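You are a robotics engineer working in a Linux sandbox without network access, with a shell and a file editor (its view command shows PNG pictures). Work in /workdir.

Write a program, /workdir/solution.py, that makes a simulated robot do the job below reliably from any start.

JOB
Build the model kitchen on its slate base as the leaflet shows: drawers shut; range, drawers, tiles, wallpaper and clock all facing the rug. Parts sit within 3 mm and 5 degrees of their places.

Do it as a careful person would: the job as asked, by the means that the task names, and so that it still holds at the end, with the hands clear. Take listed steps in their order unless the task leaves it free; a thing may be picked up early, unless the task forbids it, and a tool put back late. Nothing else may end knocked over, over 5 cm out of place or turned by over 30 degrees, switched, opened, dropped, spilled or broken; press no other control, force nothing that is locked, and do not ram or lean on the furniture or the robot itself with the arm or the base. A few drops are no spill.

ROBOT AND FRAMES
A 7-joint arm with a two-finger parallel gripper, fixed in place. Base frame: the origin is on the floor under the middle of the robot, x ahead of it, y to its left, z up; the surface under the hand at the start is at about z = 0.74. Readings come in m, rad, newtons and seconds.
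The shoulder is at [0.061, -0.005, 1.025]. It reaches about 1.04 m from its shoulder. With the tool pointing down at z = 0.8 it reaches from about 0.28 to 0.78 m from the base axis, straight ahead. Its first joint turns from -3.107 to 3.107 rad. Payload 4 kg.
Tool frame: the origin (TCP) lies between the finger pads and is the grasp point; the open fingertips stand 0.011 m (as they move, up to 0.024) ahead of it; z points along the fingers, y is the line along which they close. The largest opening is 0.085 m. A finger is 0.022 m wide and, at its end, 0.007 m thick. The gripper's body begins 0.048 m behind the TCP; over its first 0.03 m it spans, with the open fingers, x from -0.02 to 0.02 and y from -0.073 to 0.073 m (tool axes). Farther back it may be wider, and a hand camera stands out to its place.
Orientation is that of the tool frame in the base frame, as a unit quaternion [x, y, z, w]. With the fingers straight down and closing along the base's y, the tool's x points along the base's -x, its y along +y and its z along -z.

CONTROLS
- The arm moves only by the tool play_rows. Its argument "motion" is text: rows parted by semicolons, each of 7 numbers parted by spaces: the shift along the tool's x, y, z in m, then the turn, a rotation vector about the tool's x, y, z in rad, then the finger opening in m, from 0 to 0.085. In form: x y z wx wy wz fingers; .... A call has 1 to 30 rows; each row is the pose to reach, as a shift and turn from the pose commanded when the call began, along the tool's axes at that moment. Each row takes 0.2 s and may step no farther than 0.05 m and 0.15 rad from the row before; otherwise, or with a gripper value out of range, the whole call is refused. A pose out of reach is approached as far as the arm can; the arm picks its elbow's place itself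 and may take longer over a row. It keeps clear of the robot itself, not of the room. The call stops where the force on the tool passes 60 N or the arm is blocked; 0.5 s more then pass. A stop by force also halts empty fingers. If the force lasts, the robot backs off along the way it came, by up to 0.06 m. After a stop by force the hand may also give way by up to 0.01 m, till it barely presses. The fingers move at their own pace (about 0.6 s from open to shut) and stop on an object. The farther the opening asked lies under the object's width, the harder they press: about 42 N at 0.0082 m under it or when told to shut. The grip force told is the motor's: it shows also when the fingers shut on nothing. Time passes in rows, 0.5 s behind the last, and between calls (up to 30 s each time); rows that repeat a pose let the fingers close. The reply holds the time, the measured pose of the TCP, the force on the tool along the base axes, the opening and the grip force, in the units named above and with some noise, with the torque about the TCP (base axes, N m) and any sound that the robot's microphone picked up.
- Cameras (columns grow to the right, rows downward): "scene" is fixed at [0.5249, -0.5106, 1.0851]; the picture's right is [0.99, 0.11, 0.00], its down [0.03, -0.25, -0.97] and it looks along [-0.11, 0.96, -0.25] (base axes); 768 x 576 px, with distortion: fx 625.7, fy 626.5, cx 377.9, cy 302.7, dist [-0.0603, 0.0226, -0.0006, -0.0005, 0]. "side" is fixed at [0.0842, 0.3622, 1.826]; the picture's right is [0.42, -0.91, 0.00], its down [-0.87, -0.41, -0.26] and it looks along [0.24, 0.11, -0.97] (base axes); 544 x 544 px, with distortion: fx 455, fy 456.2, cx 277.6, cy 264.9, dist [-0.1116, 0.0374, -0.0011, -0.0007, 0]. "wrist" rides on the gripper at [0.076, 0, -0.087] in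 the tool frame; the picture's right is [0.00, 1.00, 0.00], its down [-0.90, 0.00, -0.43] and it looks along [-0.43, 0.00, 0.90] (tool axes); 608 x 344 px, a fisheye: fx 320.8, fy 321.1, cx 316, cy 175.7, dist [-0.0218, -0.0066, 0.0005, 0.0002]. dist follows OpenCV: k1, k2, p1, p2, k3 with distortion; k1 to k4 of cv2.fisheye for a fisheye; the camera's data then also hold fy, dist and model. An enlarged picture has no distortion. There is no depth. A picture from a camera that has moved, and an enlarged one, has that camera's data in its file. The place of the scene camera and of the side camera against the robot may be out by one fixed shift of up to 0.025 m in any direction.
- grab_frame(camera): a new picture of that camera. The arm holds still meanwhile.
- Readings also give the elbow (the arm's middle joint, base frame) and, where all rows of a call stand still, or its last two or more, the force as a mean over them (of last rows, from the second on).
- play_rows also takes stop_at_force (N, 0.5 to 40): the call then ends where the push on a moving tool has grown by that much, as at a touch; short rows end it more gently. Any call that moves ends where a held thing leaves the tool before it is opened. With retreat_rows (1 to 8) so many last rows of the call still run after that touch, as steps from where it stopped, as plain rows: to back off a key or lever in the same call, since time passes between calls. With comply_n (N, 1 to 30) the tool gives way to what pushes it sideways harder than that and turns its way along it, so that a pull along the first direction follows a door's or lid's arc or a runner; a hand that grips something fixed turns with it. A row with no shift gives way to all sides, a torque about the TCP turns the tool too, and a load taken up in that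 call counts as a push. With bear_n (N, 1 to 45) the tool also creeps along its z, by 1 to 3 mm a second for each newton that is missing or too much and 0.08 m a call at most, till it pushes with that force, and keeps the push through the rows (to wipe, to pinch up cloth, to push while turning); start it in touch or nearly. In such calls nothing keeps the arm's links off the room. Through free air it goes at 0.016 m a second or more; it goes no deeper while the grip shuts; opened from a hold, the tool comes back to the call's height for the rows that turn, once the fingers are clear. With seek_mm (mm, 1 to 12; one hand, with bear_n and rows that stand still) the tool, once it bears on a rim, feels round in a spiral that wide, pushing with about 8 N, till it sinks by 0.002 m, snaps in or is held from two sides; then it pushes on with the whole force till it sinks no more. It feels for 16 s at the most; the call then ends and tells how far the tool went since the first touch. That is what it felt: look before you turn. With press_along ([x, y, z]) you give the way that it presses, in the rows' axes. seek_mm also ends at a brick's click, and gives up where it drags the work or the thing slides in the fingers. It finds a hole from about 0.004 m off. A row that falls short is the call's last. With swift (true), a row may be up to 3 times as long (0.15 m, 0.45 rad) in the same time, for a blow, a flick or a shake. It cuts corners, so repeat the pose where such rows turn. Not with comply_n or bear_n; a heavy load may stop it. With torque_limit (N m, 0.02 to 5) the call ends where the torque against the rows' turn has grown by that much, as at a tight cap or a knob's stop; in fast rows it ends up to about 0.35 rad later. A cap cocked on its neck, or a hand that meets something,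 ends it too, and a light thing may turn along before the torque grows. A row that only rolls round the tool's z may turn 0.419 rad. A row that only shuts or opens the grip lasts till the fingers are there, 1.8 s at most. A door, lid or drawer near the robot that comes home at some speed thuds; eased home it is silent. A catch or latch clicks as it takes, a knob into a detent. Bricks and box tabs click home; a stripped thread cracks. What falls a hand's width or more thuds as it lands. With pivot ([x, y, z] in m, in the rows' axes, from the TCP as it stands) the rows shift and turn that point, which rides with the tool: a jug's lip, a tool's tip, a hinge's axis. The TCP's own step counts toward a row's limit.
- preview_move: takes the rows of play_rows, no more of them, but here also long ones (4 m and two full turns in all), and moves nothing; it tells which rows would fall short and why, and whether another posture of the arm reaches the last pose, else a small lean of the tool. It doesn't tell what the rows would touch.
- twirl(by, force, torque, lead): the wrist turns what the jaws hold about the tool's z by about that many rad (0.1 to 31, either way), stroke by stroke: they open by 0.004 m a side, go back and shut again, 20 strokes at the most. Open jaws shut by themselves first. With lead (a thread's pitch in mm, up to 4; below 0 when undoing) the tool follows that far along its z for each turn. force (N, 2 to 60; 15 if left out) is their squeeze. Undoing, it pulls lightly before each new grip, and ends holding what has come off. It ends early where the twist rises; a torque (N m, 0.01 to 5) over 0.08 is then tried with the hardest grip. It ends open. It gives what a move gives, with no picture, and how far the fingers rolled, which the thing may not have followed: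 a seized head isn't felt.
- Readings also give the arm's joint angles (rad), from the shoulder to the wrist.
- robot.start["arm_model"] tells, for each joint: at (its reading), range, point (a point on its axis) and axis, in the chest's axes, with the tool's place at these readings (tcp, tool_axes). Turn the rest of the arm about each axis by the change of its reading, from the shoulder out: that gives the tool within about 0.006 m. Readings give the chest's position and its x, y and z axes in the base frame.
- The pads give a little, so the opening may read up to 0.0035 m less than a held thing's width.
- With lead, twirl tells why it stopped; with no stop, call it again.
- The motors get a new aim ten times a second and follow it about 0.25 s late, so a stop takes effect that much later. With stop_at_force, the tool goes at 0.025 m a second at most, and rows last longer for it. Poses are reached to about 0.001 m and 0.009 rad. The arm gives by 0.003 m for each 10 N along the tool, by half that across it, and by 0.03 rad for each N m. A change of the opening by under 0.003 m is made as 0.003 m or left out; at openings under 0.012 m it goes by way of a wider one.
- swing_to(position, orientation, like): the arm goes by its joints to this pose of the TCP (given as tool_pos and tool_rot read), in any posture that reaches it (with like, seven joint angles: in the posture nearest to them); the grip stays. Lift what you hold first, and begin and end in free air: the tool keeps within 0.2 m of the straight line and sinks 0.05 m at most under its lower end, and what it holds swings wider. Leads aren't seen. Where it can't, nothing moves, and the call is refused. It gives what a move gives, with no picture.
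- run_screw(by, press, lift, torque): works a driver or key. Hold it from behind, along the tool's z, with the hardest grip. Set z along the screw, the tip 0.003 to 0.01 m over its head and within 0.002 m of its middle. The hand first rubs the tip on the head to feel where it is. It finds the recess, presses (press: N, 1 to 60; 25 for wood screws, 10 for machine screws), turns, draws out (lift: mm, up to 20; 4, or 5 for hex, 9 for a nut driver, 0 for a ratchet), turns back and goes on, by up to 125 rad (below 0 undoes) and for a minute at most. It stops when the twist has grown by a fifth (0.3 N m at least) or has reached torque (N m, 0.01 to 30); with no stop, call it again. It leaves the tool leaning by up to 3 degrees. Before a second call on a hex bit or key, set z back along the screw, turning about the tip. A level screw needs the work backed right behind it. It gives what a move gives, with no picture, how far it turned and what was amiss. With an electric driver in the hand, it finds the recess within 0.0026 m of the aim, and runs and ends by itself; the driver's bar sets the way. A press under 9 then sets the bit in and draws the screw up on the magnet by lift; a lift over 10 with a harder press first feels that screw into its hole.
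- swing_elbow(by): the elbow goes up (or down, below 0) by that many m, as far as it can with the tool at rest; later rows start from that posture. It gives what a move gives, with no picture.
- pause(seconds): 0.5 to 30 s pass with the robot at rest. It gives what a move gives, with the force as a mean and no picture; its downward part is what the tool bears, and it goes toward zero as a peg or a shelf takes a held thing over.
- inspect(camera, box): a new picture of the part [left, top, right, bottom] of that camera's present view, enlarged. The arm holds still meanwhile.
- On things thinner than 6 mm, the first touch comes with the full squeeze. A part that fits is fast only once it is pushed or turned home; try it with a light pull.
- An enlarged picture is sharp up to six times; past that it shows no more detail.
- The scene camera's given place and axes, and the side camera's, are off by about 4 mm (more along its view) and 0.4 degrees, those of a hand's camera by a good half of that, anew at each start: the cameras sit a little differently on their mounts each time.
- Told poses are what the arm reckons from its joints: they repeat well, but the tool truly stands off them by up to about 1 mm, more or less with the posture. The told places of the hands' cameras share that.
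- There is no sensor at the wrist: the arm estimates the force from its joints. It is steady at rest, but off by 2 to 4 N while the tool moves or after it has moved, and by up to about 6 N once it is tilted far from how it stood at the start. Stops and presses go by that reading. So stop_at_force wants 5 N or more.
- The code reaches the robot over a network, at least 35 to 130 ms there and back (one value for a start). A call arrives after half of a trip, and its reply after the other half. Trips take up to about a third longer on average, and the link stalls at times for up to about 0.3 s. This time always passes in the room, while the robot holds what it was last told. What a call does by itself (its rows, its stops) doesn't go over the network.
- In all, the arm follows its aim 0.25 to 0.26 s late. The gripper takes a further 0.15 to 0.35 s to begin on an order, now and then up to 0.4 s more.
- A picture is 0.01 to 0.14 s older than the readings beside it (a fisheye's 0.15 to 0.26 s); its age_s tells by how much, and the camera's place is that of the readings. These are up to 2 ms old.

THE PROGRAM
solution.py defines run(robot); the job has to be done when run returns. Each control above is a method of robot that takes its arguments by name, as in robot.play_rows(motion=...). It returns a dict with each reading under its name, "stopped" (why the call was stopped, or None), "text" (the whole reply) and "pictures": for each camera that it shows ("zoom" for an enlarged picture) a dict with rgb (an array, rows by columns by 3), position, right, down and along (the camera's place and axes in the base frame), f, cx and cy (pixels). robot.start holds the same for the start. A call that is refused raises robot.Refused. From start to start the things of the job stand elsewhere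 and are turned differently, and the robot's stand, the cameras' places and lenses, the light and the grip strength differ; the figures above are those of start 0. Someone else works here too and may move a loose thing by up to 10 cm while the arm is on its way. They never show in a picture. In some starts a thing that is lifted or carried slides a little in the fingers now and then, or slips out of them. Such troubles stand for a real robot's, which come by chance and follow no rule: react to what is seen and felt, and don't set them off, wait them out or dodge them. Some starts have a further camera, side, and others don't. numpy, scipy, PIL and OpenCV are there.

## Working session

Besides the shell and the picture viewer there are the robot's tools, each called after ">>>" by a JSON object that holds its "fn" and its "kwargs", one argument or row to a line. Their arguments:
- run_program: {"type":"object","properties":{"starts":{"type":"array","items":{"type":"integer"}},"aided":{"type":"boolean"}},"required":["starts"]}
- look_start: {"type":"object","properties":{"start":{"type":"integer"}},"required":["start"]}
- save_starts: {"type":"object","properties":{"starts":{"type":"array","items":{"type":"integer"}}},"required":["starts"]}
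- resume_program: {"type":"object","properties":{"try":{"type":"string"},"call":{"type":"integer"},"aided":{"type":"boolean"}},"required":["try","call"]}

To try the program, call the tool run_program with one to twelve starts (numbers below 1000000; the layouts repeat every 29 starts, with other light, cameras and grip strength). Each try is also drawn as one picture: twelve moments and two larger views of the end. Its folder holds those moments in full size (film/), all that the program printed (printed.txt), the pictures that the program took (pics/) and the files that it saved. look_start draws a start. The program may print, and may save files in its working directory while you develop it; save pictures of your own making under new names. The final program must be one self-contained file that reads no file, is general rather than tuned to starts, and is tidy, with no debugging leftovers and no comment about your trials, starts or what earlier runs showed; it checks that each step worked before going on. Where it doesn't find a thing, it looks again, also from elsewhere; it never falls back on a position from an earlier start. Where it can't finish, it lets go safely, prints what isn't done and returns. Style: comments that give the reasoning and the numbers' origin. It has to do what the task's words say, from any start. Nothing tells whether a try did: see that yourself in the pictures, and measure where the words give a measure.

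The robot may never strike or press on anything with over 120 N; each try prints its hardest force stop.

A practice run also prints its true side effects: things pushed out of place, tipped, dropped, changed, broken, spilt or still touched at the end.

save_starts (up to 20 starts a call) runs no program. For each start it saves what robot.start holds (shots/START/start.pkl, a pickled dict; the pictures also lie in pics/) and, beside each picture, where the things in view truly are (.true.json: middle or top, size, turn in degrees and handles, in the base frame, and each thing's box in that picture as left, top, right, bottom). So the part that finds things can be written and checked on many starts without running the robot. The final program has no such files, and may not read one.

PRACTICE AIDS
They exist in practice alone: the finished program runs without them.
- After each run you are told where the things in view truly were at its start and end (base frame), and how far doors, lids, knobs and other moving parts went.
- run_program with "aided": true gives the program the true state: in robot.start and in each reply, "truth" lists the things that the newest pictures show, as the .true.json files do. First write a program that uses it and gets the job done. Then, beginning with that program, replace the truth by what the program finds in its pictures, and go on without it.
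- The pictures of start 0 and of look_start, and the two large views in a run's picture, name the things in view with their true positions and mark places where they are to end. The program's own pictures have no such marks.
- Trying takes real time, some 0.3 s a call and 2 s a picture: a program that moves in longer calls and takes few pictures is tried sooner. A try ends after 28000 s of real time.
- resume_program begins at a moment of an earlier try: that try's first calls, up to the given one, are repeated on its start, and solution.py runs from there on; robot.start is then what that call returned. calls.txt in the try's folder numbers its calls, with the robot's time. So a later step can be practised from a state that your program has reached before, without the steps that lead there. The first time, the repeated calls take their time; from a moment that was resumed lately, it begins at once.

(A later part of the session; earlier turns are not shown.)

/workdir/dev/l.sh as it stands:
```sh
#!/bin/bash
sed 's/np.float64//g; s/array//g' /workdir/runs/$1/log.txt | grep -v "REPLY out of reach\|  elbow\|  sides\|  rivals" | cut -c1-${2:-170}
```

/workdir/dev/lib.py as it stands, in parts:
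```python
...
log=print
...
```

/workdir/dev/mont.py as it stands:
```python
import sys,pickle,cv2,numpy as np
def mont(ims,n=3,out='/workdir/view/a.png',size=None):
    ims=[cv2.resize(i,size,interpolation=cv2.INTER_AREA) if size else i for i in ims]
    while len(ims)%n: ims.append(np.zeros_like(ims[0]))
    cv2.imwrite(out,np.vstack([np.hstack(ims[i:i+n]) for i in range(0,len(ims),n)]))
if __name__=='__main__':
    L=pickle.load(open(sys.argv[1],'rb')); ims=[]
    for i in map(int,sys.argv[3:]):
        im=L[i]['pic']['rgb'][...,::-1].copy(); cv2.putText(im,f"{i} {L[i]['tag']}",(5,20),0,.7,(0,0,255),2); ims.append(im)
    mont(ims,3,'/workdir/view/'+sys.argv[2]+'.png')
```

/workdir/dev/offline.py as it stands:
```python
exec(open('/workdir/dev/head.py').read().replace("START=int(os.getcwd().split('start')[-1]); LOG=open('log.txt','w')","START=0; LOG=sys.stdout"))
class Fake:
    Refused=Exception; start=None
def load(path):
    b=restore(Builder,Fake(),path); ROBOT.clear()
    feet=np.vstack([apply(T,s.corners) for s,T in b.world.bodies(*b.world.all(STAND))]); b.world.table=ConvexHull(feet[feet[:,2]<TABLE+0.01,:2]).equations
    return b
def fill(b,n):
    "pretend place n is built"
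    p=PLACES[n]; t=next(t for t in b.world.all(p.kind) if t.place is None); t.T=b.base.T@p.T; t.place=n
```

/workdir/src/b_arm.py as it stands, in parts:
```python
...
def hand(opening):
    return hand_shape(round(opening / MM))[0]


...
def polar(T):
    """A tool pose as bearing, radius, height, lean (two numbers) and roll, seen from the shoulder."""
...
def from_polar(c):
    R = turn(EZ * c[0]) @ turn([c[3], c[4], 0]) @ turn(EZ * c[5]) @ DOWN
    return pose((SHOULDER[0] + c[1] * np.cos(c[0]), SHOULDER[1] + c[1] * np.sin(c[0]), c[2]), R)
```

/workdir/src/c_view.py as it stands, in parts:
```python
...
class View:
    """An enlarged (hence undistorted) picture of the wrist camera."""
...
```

View /workdir/runs/042_start12/film.png

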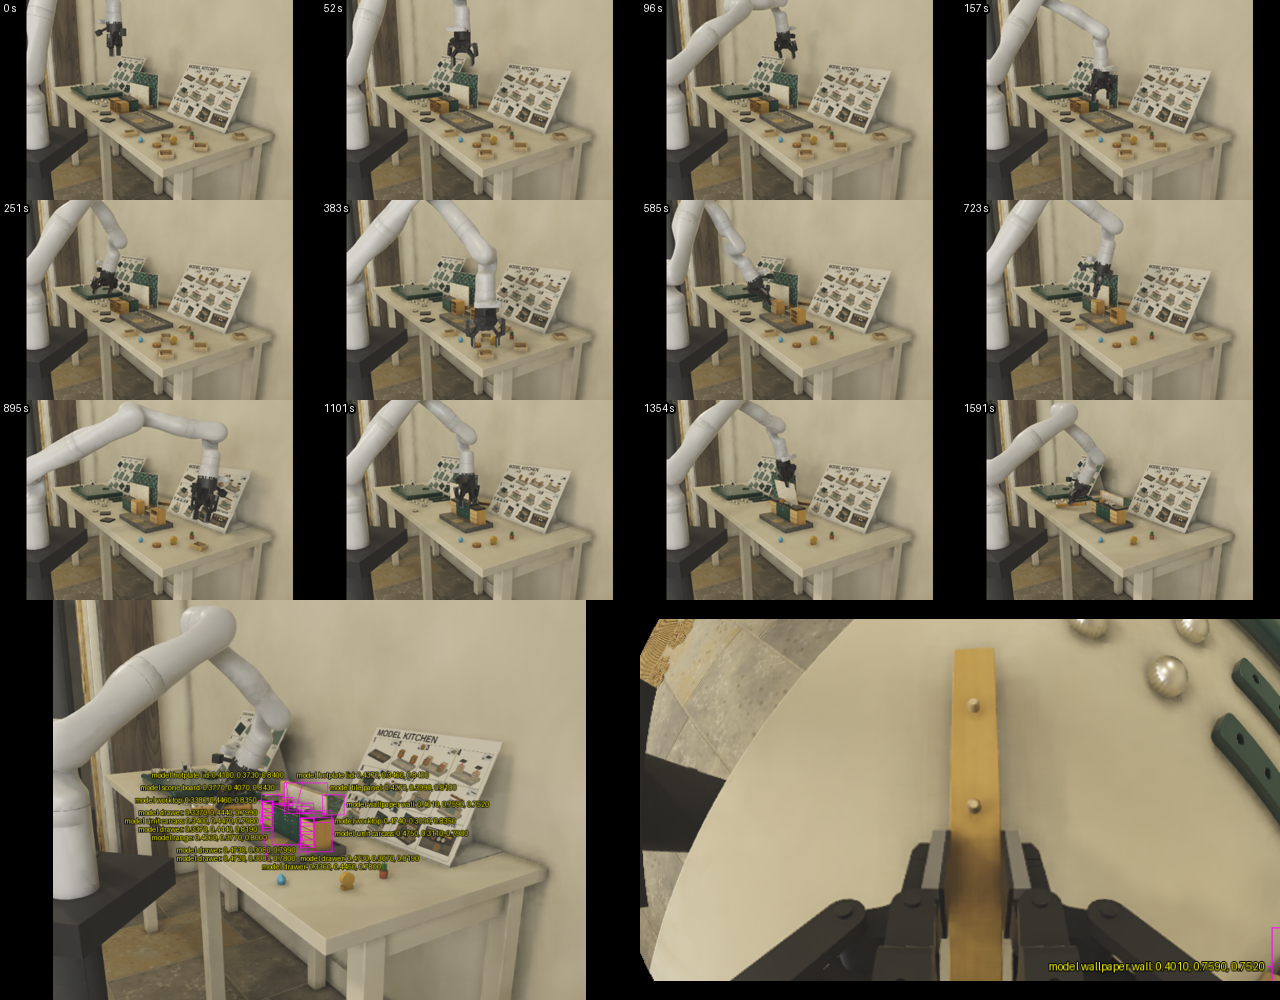

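```bash
cd /workdir; dev/l.sh 042_start12 | sed -n '/=== 14/,$p' | head -90
```

```text
[1312] === 14 tile panel
[1326]   fit#244 rack 0.78 1155 [ 0.03 -0.28  0.  ] -0.1 
[1326]   fit#244 tile panel 0.75 1143 [ 0.1  -0.11  0.  ] 0.1 lean -0.11
[1326] plan tile panel 1 0.028
[1326]   nip 1 9.0 20.0
[1331]   fit#245 rack 0.71 423 [ 0.19  0.83 -0.  ] -0.3 
[1331]   fit#245 tile panel 0.91 246 [-0.64 -0.03  0.01] 0.3 lean -0.00
[1333]   fit#246 rack 0.72 924 [-0.03 -0.03 -0.  ] 0.0 
[1333]   fit#246 tile panel 0.90 529 [-0.06 -0.08  0.  ] 0.0 lean -0.08
[1336]   gripped 6.9 6.945905176512967 34.1 [-0.35 -2.31  0.18]
[1339]   panel#247 0.86 117 [ 0.   -0.09 -0.  ] [1.63 0.16 0.09] 6.4
[1339]   notch [ 0.25  3.24 -1.74] [ 1.48 -0.05  0.21] [-0.21 -1.29 -2.08]
[1343]   panel#248 0.70 107 [-0.   -0.12 -0.  ] [ 1.39 -0.43  0.08] 6.0
[1343]   notch [0.84 3.37 0.48] [ 1.52 -0.24  0.07] [-0.61  1.4  -0.62]
[1345]   touched [ 0.73 -0.08 -0.9 ] [ 0.63 -1.4   3.86]
[1349]   gripped 6.0 6.0 35.5 [ 0.24 -0.31  0.79]
[1351]   panel#249 0.88 115 [ 0.   -0.03 -0.  ] [0.1  0.17 0.  ] 6.0
[1351]   low way (32, (0.002))
[1361]   panel#250 0.88 115 [0. 0. 0.] [-0.06 -0.    0.01] 6.0
[1363]   fit#251 base 0.83 1103 [-0.44  0.39  0.  ] 0.0 
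[1366]   touched [ 0.45  1.13 -0.28] [ 1.6  -1.19  5.48]
[1368]   panel#252 0.89 114 [0.   0.01 0.  ] [-0.    0.09  0.01] 6.0
[1372]   fit#253 base 0.77 2240 [0.17 0.02 0.  ] 0.0 
[1373]   panel#254 0.90 114 [-0.   -0.01 -0.  ] [-0.05  0.01 -0.02] 6.0
[1374]   corner [-2.68 -0.23 18.62] [-0.06  1.86 -0.14]
[1376]   feel [0. 0. 0.] [-0.8   0.29 -0.22] [ 0.33  0.02 -0.42]
[1378]   ease 4 [-0.22  0.22 -0.5 ] [-0.05  0.05 -0.14] [ 0.04  0.74 -0.8 ]
[1380]   ease 7 [ 0.3   0.32 -0.77] [ 0.1  -0.08  0.01] [-0.47 -0.46 -0.22]
[1382]   ease 16 [-0.23  0.54 -0.33] [ 0.07  0.06 -0.1 ] [ 0.7  -1.38 -1.6 ]
[1388]   fit#256 tile panel 0.81 597 [-0.37  0.33  0.  ] 0.0 lean -0.06
[1388] BUILT 14 tile panel [-0.49 -0.03  0.  ] 0.0
[1388] CHECKPOINT 14 1157
[1388] === 15 mantel
[1408]   fit#258 mantel 0.75 1610 [ 0.07 -0.31  0.  ] 0.0 
[1408]   fit#258 mantel 0.71 1600 [ 0.09 -0.32  0.  ] 0.0 
[1443]   fit#260 rack 0.49 2098 [-1.02 -0.72 -0.  ] -0.0 
[1443]   fit#260 wallpaper wall 0.69 1547 [0.46 0.47 0.  ] -0.4 lean 3.81
[1443] swing rack 1 18.0 [125.     0.    63.93] [-0.64  0.   -0.77] -0.0
[1453]   fit#261 rack 0.70 549 [-0.65 -1.03 -0.  ] 0.1 
[1453]   fit#261 wallpaper wall 0.94 183 [0.08 0.02 0.  ] 0.0 lean 3.35
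[1456]   fit#262 rack 0.73 990 [-0.08  0.03 -0.  ] 0.0 
[1456]   fit#262 wallpaper wall 0.91 379 [ 0.08 -0.04  0.  ] 0.0 lean 3.40
[1462]   swung [ 0.8  0.5 -0.4]
[1486] group rack [((0.61), ([-3.9 , -6.66,  0.  ])), ((0.38), ([29.06, 19.45,  0.  ])), ((0.18), ([239.39,  99.74,   0.  ]))]
[1504]   fit#268 rack 0.55 1757 [-0.12 -0.42 -0.  ] 0.2 
[1504]   fit#268 wallpaper wall 0.67 1565 [ 0.22  0.47 -0.01] 0.1 lean 3.67
[1525]   fit#270 mantel 0.89 1617 [ 0.22 -0.17  0.  ] -0.0 
[1525]   fit#270 mantel 0.84 1620 [ 0.23 -0.18  0.  ] -0.0 
[1525] stage mantel 1.54 [-0.33 -0.28 -0.9 ] 16 [ 0. -0.  1.] [0. 0. 1.]
[1541]   fit#271 mantel 0.90 669 [-0.47  0.15  0.  ] 0.0 
[1541]   fit#271 mantel 0.90 669 [-0.47  0.15  0.  ] 0.0 
[1543]   fit#272 mantel 0.85 554 [-0.07  0.05  0.  ] 0.0 
[1543]   fit#272 mantel 0.87 1223 [-0.03  0.02  0.  ] 0.0 
[1546]   fit#273 mantel 0.77 481 [-0.04 -0.07 -0.  ] -0.0 
[1546]   fit#273 mantel 0.84 1704 [-0.01 -0.02 -0.  ] -0.0 
[1549]   gripped 20.0 19.8 29.1 [-0.25 -2.04  0.4 ]
[1550]   low way (49, (0.198))
[1570]   held#275 0.51
[1570] SLID 0.72 [1.53 0.36 2.19] [-0.12 -7.98  0.2 ]
[1572]   held#276 0.52
[1572] SLID 0.72 [ 0.51  0.14 -7.55] [-0.05 -6.74  0.03]
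[1573]   short None [0. 0.] [2.9 0.  9.7]
[1574] STOP [0.948, 1.192, -0.211, 1.127, -0.604, 1.25, 2.269] [ 1.04  1.18  0.    1.14 -0.79  1.32  2.37] [1.42 0.57 0.76 0.84 0.01 1.58] ((0.0041539174139956885), (0.00
[1574] TROUBLE the arm stopped (short of its aim)
[1576]   short None [0.01 0.01] [-0.3 -0.7 -0.3]
[1577] STOP [0.993, 1.115, -0.171, 1.196, -0.569, 1.171, 2.224] [ 1.08  1.1   0.    1.19 -0.71  1.24  2.3 ] [1.42 0.57 0.78 0.72 0.01 1.59] ((0.005335171612322502), (0.00
[1577] TROUBLE the arm stopped (short of its aim)
[1579] TROUBLE no room to set the mantel down
[1581] TROUBLE no room to set the mantel down
[1582] TROUBLE no room to set the mantel down
[1584] TROUBLE no room to set the mantel down
[1585] TROUBLE no room to set the mantel down
[1587] TROUBLE no room to set the mantel down
[1588] TROUBLE no room to set the mantel down
[1590] TROUBLE no room to set the mantel down
[1591] TROUBLE no room to set the mantel down
[1591] Traceback (most recent call last):
  File "solution.py", line 6, in run
    b.build_all(); log('DONE')
    ~~~~~~~~~~~^^
  File "/workdir/src/l_job.py", line 229, in build_all
    self.recover()
    ~~~~~~~~~~~~^^
  File "/workdir/src/l_job.py", line 210, in recover
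    self.free_hand()
    ~~~~~~~~~~~~~~^^
  File "/workdir/src/l_job.py", line 204, in free_hand
    self.put_aside()
    ~~~~~~~~~~~~~~^^
  File "/workdir/src/i_hand.py", line 293, in put_aside
```

```bash
cd /workdir; ls runs/042_start12 | head -50; ls runs/042_start12/film; cat dev/v.py dev/vv.py dev/my.py; python3 dev/vv.py f 042_12:258 042_12:260 042_12:262 042_12:268 042_12:270 042_12:272 042_12:274 042_12:275
```

```text
calls.txt
cp_0.pkl
cp_1.pkl
cp_10.pkl
cp_11.pkl
cp_12.pkl
cp_13.pkl
cp_14.pkl
cp_2.pkl
cp_3.pkl
cp_4.pkl
cp_5.pkl
cp_6.pkl
cp_7.pkl
cp_8.pkl
cp_9.pkl
cp_stock.pkl
film
film.png
log.pkl
log.txt
my_drag263.png
my_tile.png
my_tilea.png
my_tileb.png
my_tilec.png
pics
printed.txt
solution.py
00_0s.png
01_52s.png
02_96s.png
03_157s.png
04_251s.png
05_383s.png
06_585s.png
07_723s.png
08_895s.png
09_1101s.png
10_1354s.png
11_1591s.png
# usage: v.py rundir idx...   montage of saved views with their fits; no idx: list
exec(open('/workdir/dev/lib.py').read())
K={k.name:k for k in list(globals().values()) if isinstance(k,Kind)}
d='runs/'+sys.argv[1]; L=pickle.load(open(d+'/log.pkl','rb')); P=L['pics']
if len(sys.argv)==2:
    print(' '.join(f"{i}:{l['tag'][:5]}"+(','+l['fits'][-1][0][:4] if 'fits' in l else '') for i,l in enumerate(P))); sys.exit()
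ims=[]; plain='p' in sys.argv[2:]; idx=[int(a) for a in sys.argv[2:] if a!='p']
for i in idx:
    l=P[i]; v=View(l['pic'],L['M'],l['opening']); items={} if plain else {n:(K[n].shape,T) for n,T in l.get('fits',[])}
    im=draw(v,list(items.values()),crop=False,size=500 if len(idx)>4 else 700,dot=12); cv2.putText(im,f"{i} {l['tag']}",(5,20),0,.6,(0,0,255),2); ims.append(im)
mont(ims,3 if len(idx)>4 else 2)
# usage: vv.py run:idx run:idx ...  plain montage over runs
exec(open('/workdir/dev/lib.py').read())
K={k.name:k for k in list(globals().values()) if isinstance(k,Kind)}
ims=[]; C={}; A=[a for a in sys.argv[1:] if ':' in a]; n=len(A)
for a in A:
    r,i=a.split(':'); r=r.replace('_','_start'); L=C[r]=C.get(r) or pickle.load(open(f'runs/{r}/log.pkl','rb')); l=L['pics'][int(i)]
    v=View(l['pic'],L['M'],l['opening']); items={n:(K[n].shape,T) for n,T in l.get('fits',[])} if 'f' in sys.argv else {}
    im=draw(v,list(items.values()),crop=False,size=700 if n<=4 else 480 if n<=9 else 360,dot=12); cv2.putText(im,f"{a} {l['tag']}",(5,20),0,.6,(0,0,255),2); ims.append(im)
mont(ims,2 if n<=4 else 3 if n<=9 else 4)
import cv2,sys,glob
sys.path.insert(0,'/workdir/dev')
from mont import mont
n=sys.argv[2:]; s=500 if len(n)>4 else 700
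mont([cv2.resize(cv2.imread(f'/workdir/runs/{sys.argv[1]}/my_{k}.png'),(s,s),interpolation=cv2.INTER_AREA) for k in n],3 if len(n)>4 else 2)
```

View /workdir/view/a.png

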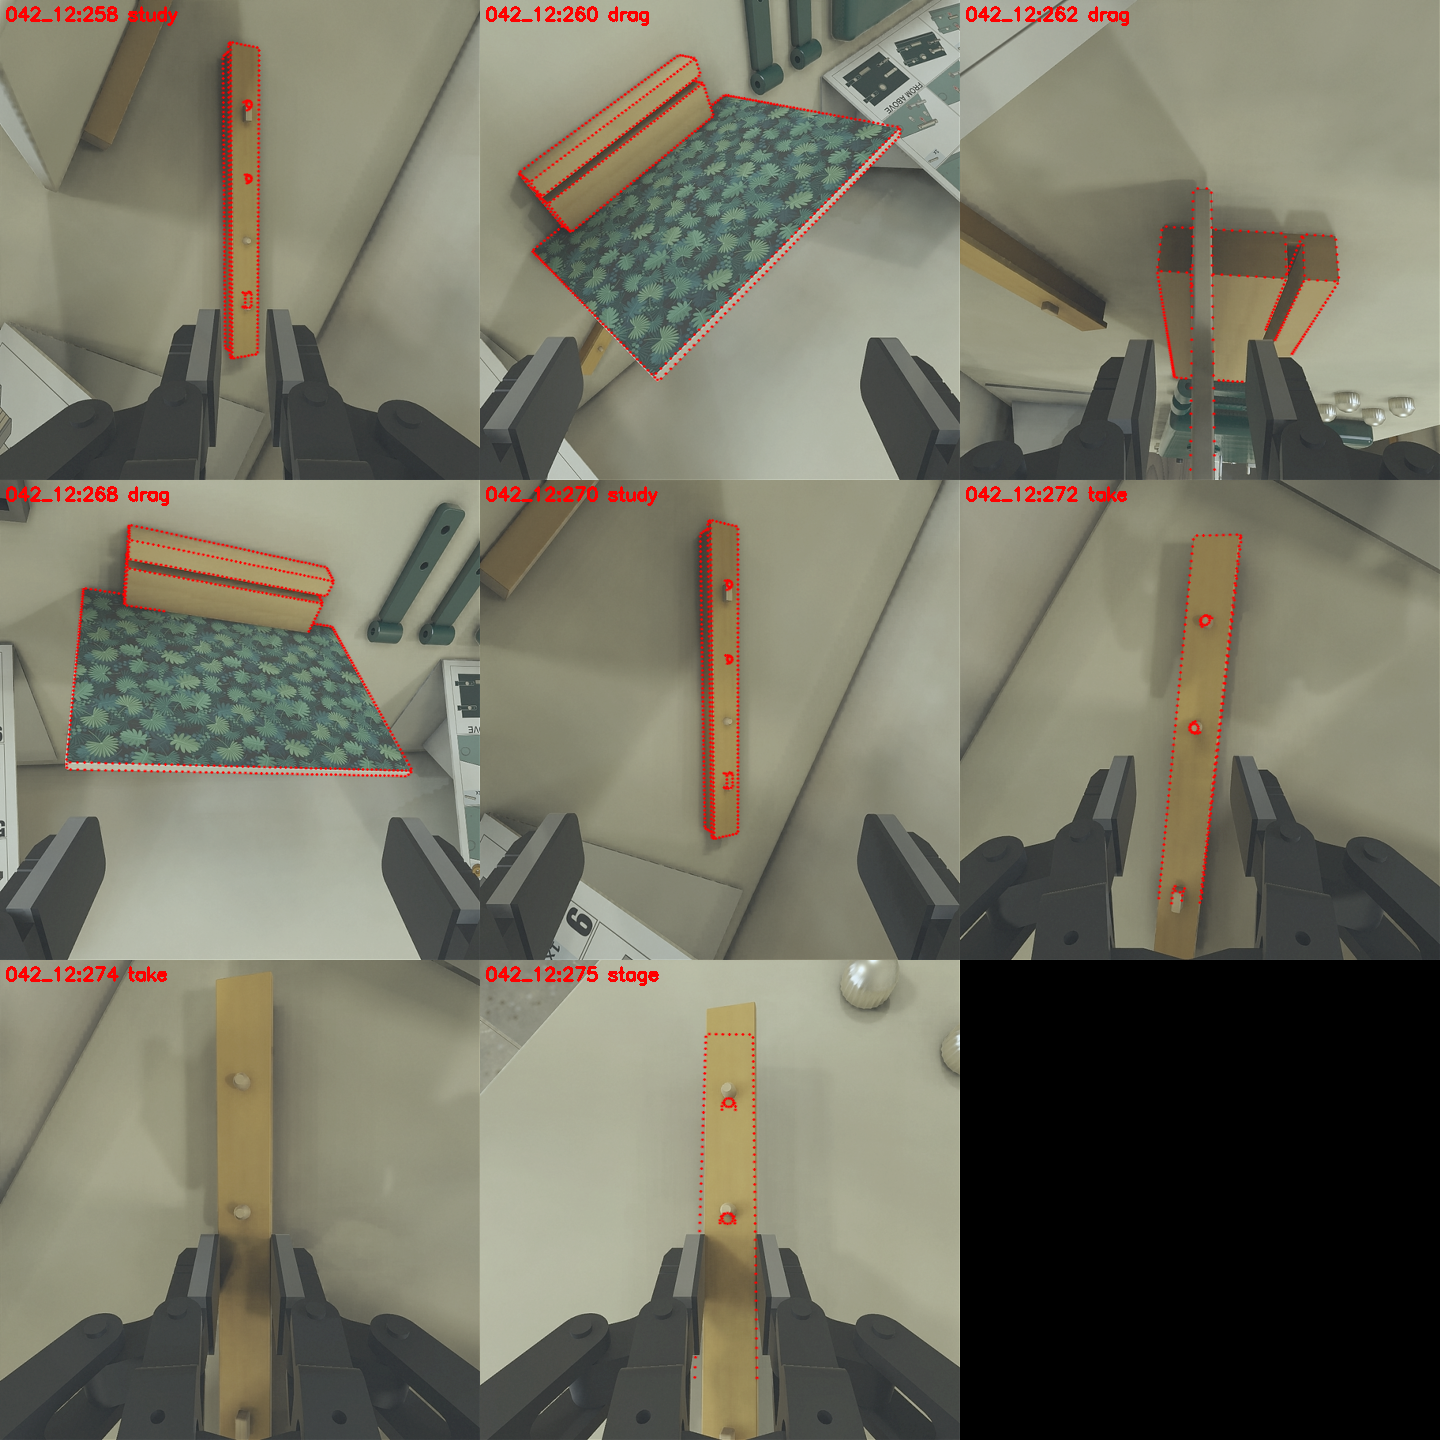

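```bash
cd /workdir; grep -n KNOWN dev/*.py | head -3; tail -75 runs/042_start12/calls.txt | cut -c1-150 | head -50; cat runs/042_start12/printed.txt | tail -20; cat dev/lib.py; cat dev/top.py
```

```text
dev/lib.py:2:SAVED=[]; NOTE=[]; KNOWN={'time_s','tool_pos','tool_rot','wrist_force','ft_torque','opening','grasp_force','joint angles','elbow','chest position','chest axes','text','pictures','stopped','arm_model','truth','mean force',"joints allow a turn about the tool's z of"}
1207 1478.6 s play_rows
1208 1479.6 s pause
1209 1479.7 s inspect
1210 1481.2 s play_rows
1211 1482.6 s play_rows
1212 1483.7 s pause
1213 1483.7 s inspect
1214 1485.5 s play_rows
1215 1486.5 s pause
1216 1486.6 s inspect
1217 1489.4 s play_rows
1218 1492.2 s play_rows
1219 1493.3 s pause
1220 1493.3 s inspect
1221 1497.1 s play_rows
1222 1498.5 s swing_elbow
1223 1502.2 s play_rows
1224 1503.5 s swing_elbow
1225 1504.5 s pause
1226 1504.6 s inspect
1227 1508.2 s play_rows
1228 1512.1 s play_rows
1229 1515.2 s play_rows
1230 1516.2 s pause
1231 1516.3 s inspect
1232 1519.1 s play_rows
1233 1522.0 s play_rows
1234 1523.7 s swing_elbow
1235 1524.8 s pause
1236 1524.8 s inspect
1237 1530.0 s play_rows
1238 1533.7 s play_rows
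1239 1535.0 s swing_elbow
1240 1538.9 s play_rows
1241 1540.1 s swing_elbow
1242 1541.2 s pause
1243 1541.2 s inspect
1244 1542.2 s play_rows
1245 1543.3 s pause
1246 1543.3 s inspect
1247 1545.1 s play_rows
1248 1546.2 s pause
1249 1546.2 s inspect
1250 1547.5 s play_rows
1251 1548.6 s pause
1252 1548.6 s inspect
1253 1550.5 s play_rows
1254 1553.8 s play_rows
1255 1556.7 s play_rows
1256 1558.9 s play_rows
import sys,pickle,glob,time,json,os,traceback
SAVED=[]; NOTE=[]; KNOWN={'time_s','tool_pos','tool_rot','wrist_force','ft_torque','opening','grasp_force','joint angles','elbow','chest position','chest axes','text','pictures','stopped','arm_model','truth','mean force',"joints allow a turn about the tool's z of"}
log=print
for _f in sorted(glob.glob('/workdir/src/[a-z]_*.py')): exec(compile(open(_f).read(),_f,'exec'))
sys.path.insert(0,'/workdir/dev')
from mont import mont
np.set_printoptions(precision=2,suppress=True,linewidth=180)
def loadrun(d,M=None):
    L=pickle.load(open(d+'/log.pkl','rb')); M=np.eye(4) if M is None else M; V=[]
    for l in L['pics']: v=View(l['pic'],M,l['opening']); v.tag=l['tag']; V.append(v)
    return L,V
def untone(t):
    m,a,b=t[...,0],t[...,1]/1.5,t[...,2]; g=m-(a-b)/3
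    return np.clip(np.exp(np.stack([g-b,g,g+a],-1))-12,0,255).astype(np.uint8)
def bright(im): return (255*(im/255.)**0.75).astype(np.uint8)
def draw(v,items,crop=True,size=608,m=20,dot=14):
    lo=np.zeros(2); hi=v.size*1.
    if crop:
        us=np.vstack([v.project(apply(T,s.corners)) for s,T in items]); lo=np.maximum(us.min(0)-m,0); hi=np.minimum(us.max(0)+m,v.size)
    k=size/max(max(hi-lo),10)
    im=bright(cv2.warpAffine(v.rgb[...,::-1],np.array([[k,0,-k*lo[0]],[0,k,-k*lo[1]]]),(size,size),flags=cv2.INTER_CUBIC)).copy()
    for n,(s,T) in enumerate(items):
        i=v.outline(s,T,items[:n]+items[n+1:])
        for u in (v.project(apply(T,s.p[i]))-lo)*k: cv2.circle(im,(int(u[0]*16),int(u[1]*16)),dot,(0,0,255),-1,cv2.LINE_AA,4)
    return im
def truth(s):
    th={}
    for f in glob.glob(f'/workdir/shots/{s%29}/pics/*.true.json'):
        for t in json.load(open(f))['things']: th[(t['name'],*t['centre'])]=t
    return list(th.values())
exec(open('/workdir/dev/offline.py').read())
def topview(b,title,extra=()):
    im=np.full((420,640,3),255,np.uint8); Bi=inv(b.base.T)
    def px(X): Y=apply(Bi,X); return np.c_[320+Y[...,0].ravel()*600+30,260-Y[...,1].ravel()*600].astype(np.int32)
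    for r in (0.7,0.78,0.86):
        a=np.linspace(-3,3,200); cv2.polylines(im,[px(np.c_[SHOULDER[0]+r*np.cos(a),r*np.sin(a),0*a])],False,(200,200,255))
    for t in b.world.things:
        if t.kind is STAND: continue
        h=cv2.convexHull(px(apply(t.T,t.shape.corners))); cv2.polylines(im,[h],True,(0,0,0) if t.kind in STOCK else (255,0,0))
        cv2.putText(im,t.kind.name[:3],tuple(int(v) for v in px(t.centre[None])[0]+[-10,3]),0,0.35,(0,120,0))
    for sh,T in extra: cv2.polylines(im,[cv2.convexHull(px(apply(T,sh.corners)))],True,(0,0,255))
    cv2.circle(im,tuple(int(v) for v in px(SHOULDER[None])[0]),5,(0,0,255)); cv2.putText(im,title,(5,15),0,0.5,(0,0,0)); return im
if __name__=='__main__':
    ims=[topview(load(p+'/cp_stock.pkl'),p) for p in sys.argv[1:]]
    ims+=[ims[0]*0]*(len(ims)%2)
    cv2.imwrite('view/a.png',np.vstack([np.hstack(ims[i:i+2]) for i in range(0,len(ims),2)]))
```

View /workdir/runs/042_start12/film/11_1591s.png

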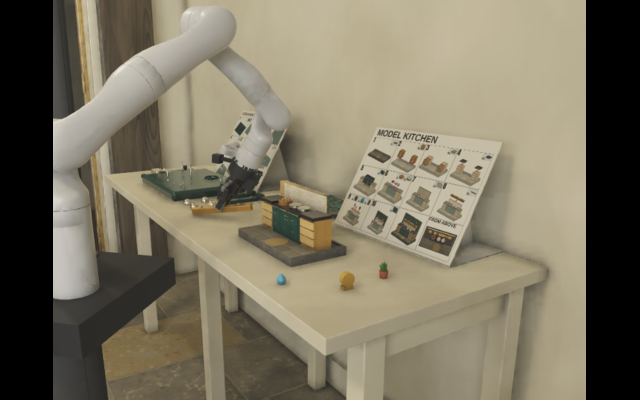

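```bash
cd /workdir; cat dev/offline.py dev/ed.py; cat > /tmp/q.py <<'E'
exec(open('/workdir/dev/lib.py').read())
L=pickle.load(open('runs/042_start12/log.pkl','rb'))
W=[T for n,T,p in L['things'] if n=='wallpaper wall'][0]
T=from_polar([1.42,0.57,0.76,0.84,0.01,1.58]); print('gap at stop',gap(hand(0.02),T,WALL.shape,W,0.1))
for i in (274,275,276):
    v=View(L['pics'][i]['pic'],L['M'],L['pics'][i]['opening']); print(i,polar(v.tool),gap(hand(0.02),v.tool,WALL.shape,W,0.1))
E
python3 /tmp/q.py
```

```text
exec(open('/workdir/dev/head.py').read().replace("START=int(os.getcwd().split('start')[-1]); LOG=open('log.txt','w')","START=0; LOG=sys.stdout"))
class Fake:
    Refused=Exception; start=None
def load(path):
    b=restore(Builder,Fake(),path); ROBOT.clear()
    feet=np.vstack([apply(T,s.corners) for s,T in b.world.bodies(*b.world.all(STAND))]); b.world.table=ConvexHull(feet[feet[:,2]<TABLE+0.01,:2]).equations
    return b
def fill(b,n):
    "pretend place n is built"
    p=PLACES[n]; t=next(t for t in b.world.all(p.kind) if t.place is None); t.T=b.base.T@p.T; t.place=n
def sub(f,a,b):
    f='/workdir/src/'+f; s=open(f).read(); assert s.count(a)==1,(f,a,s.count(a)); open(f,'w').write(s.replace(a,b))
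def cut(f,a,b,new):
    """replace from a up to (not including) b; b None = end of file"""
    f='/workdir/src/'+f; s=open(f).read(); assert s.count(a)==1,(f,a,s.count(a)); i=s.index(a); j=len(s) if b is None else s.index(b,i+len(a)); open(f,'w').write(s[:i]+new+s[j:])
gap at stop -0.004913719404220009
274 [ 1.09  0.82  0.77 -0.26 -0.36 -1.28] 0.011837473099489449
275 [1.42 0.57 0.79 0.58 0.   1.58] 0.036571120555308784
276 [1.42 0.57 0.77 0.72 0.01 1.59] 0.01282722820285179
```

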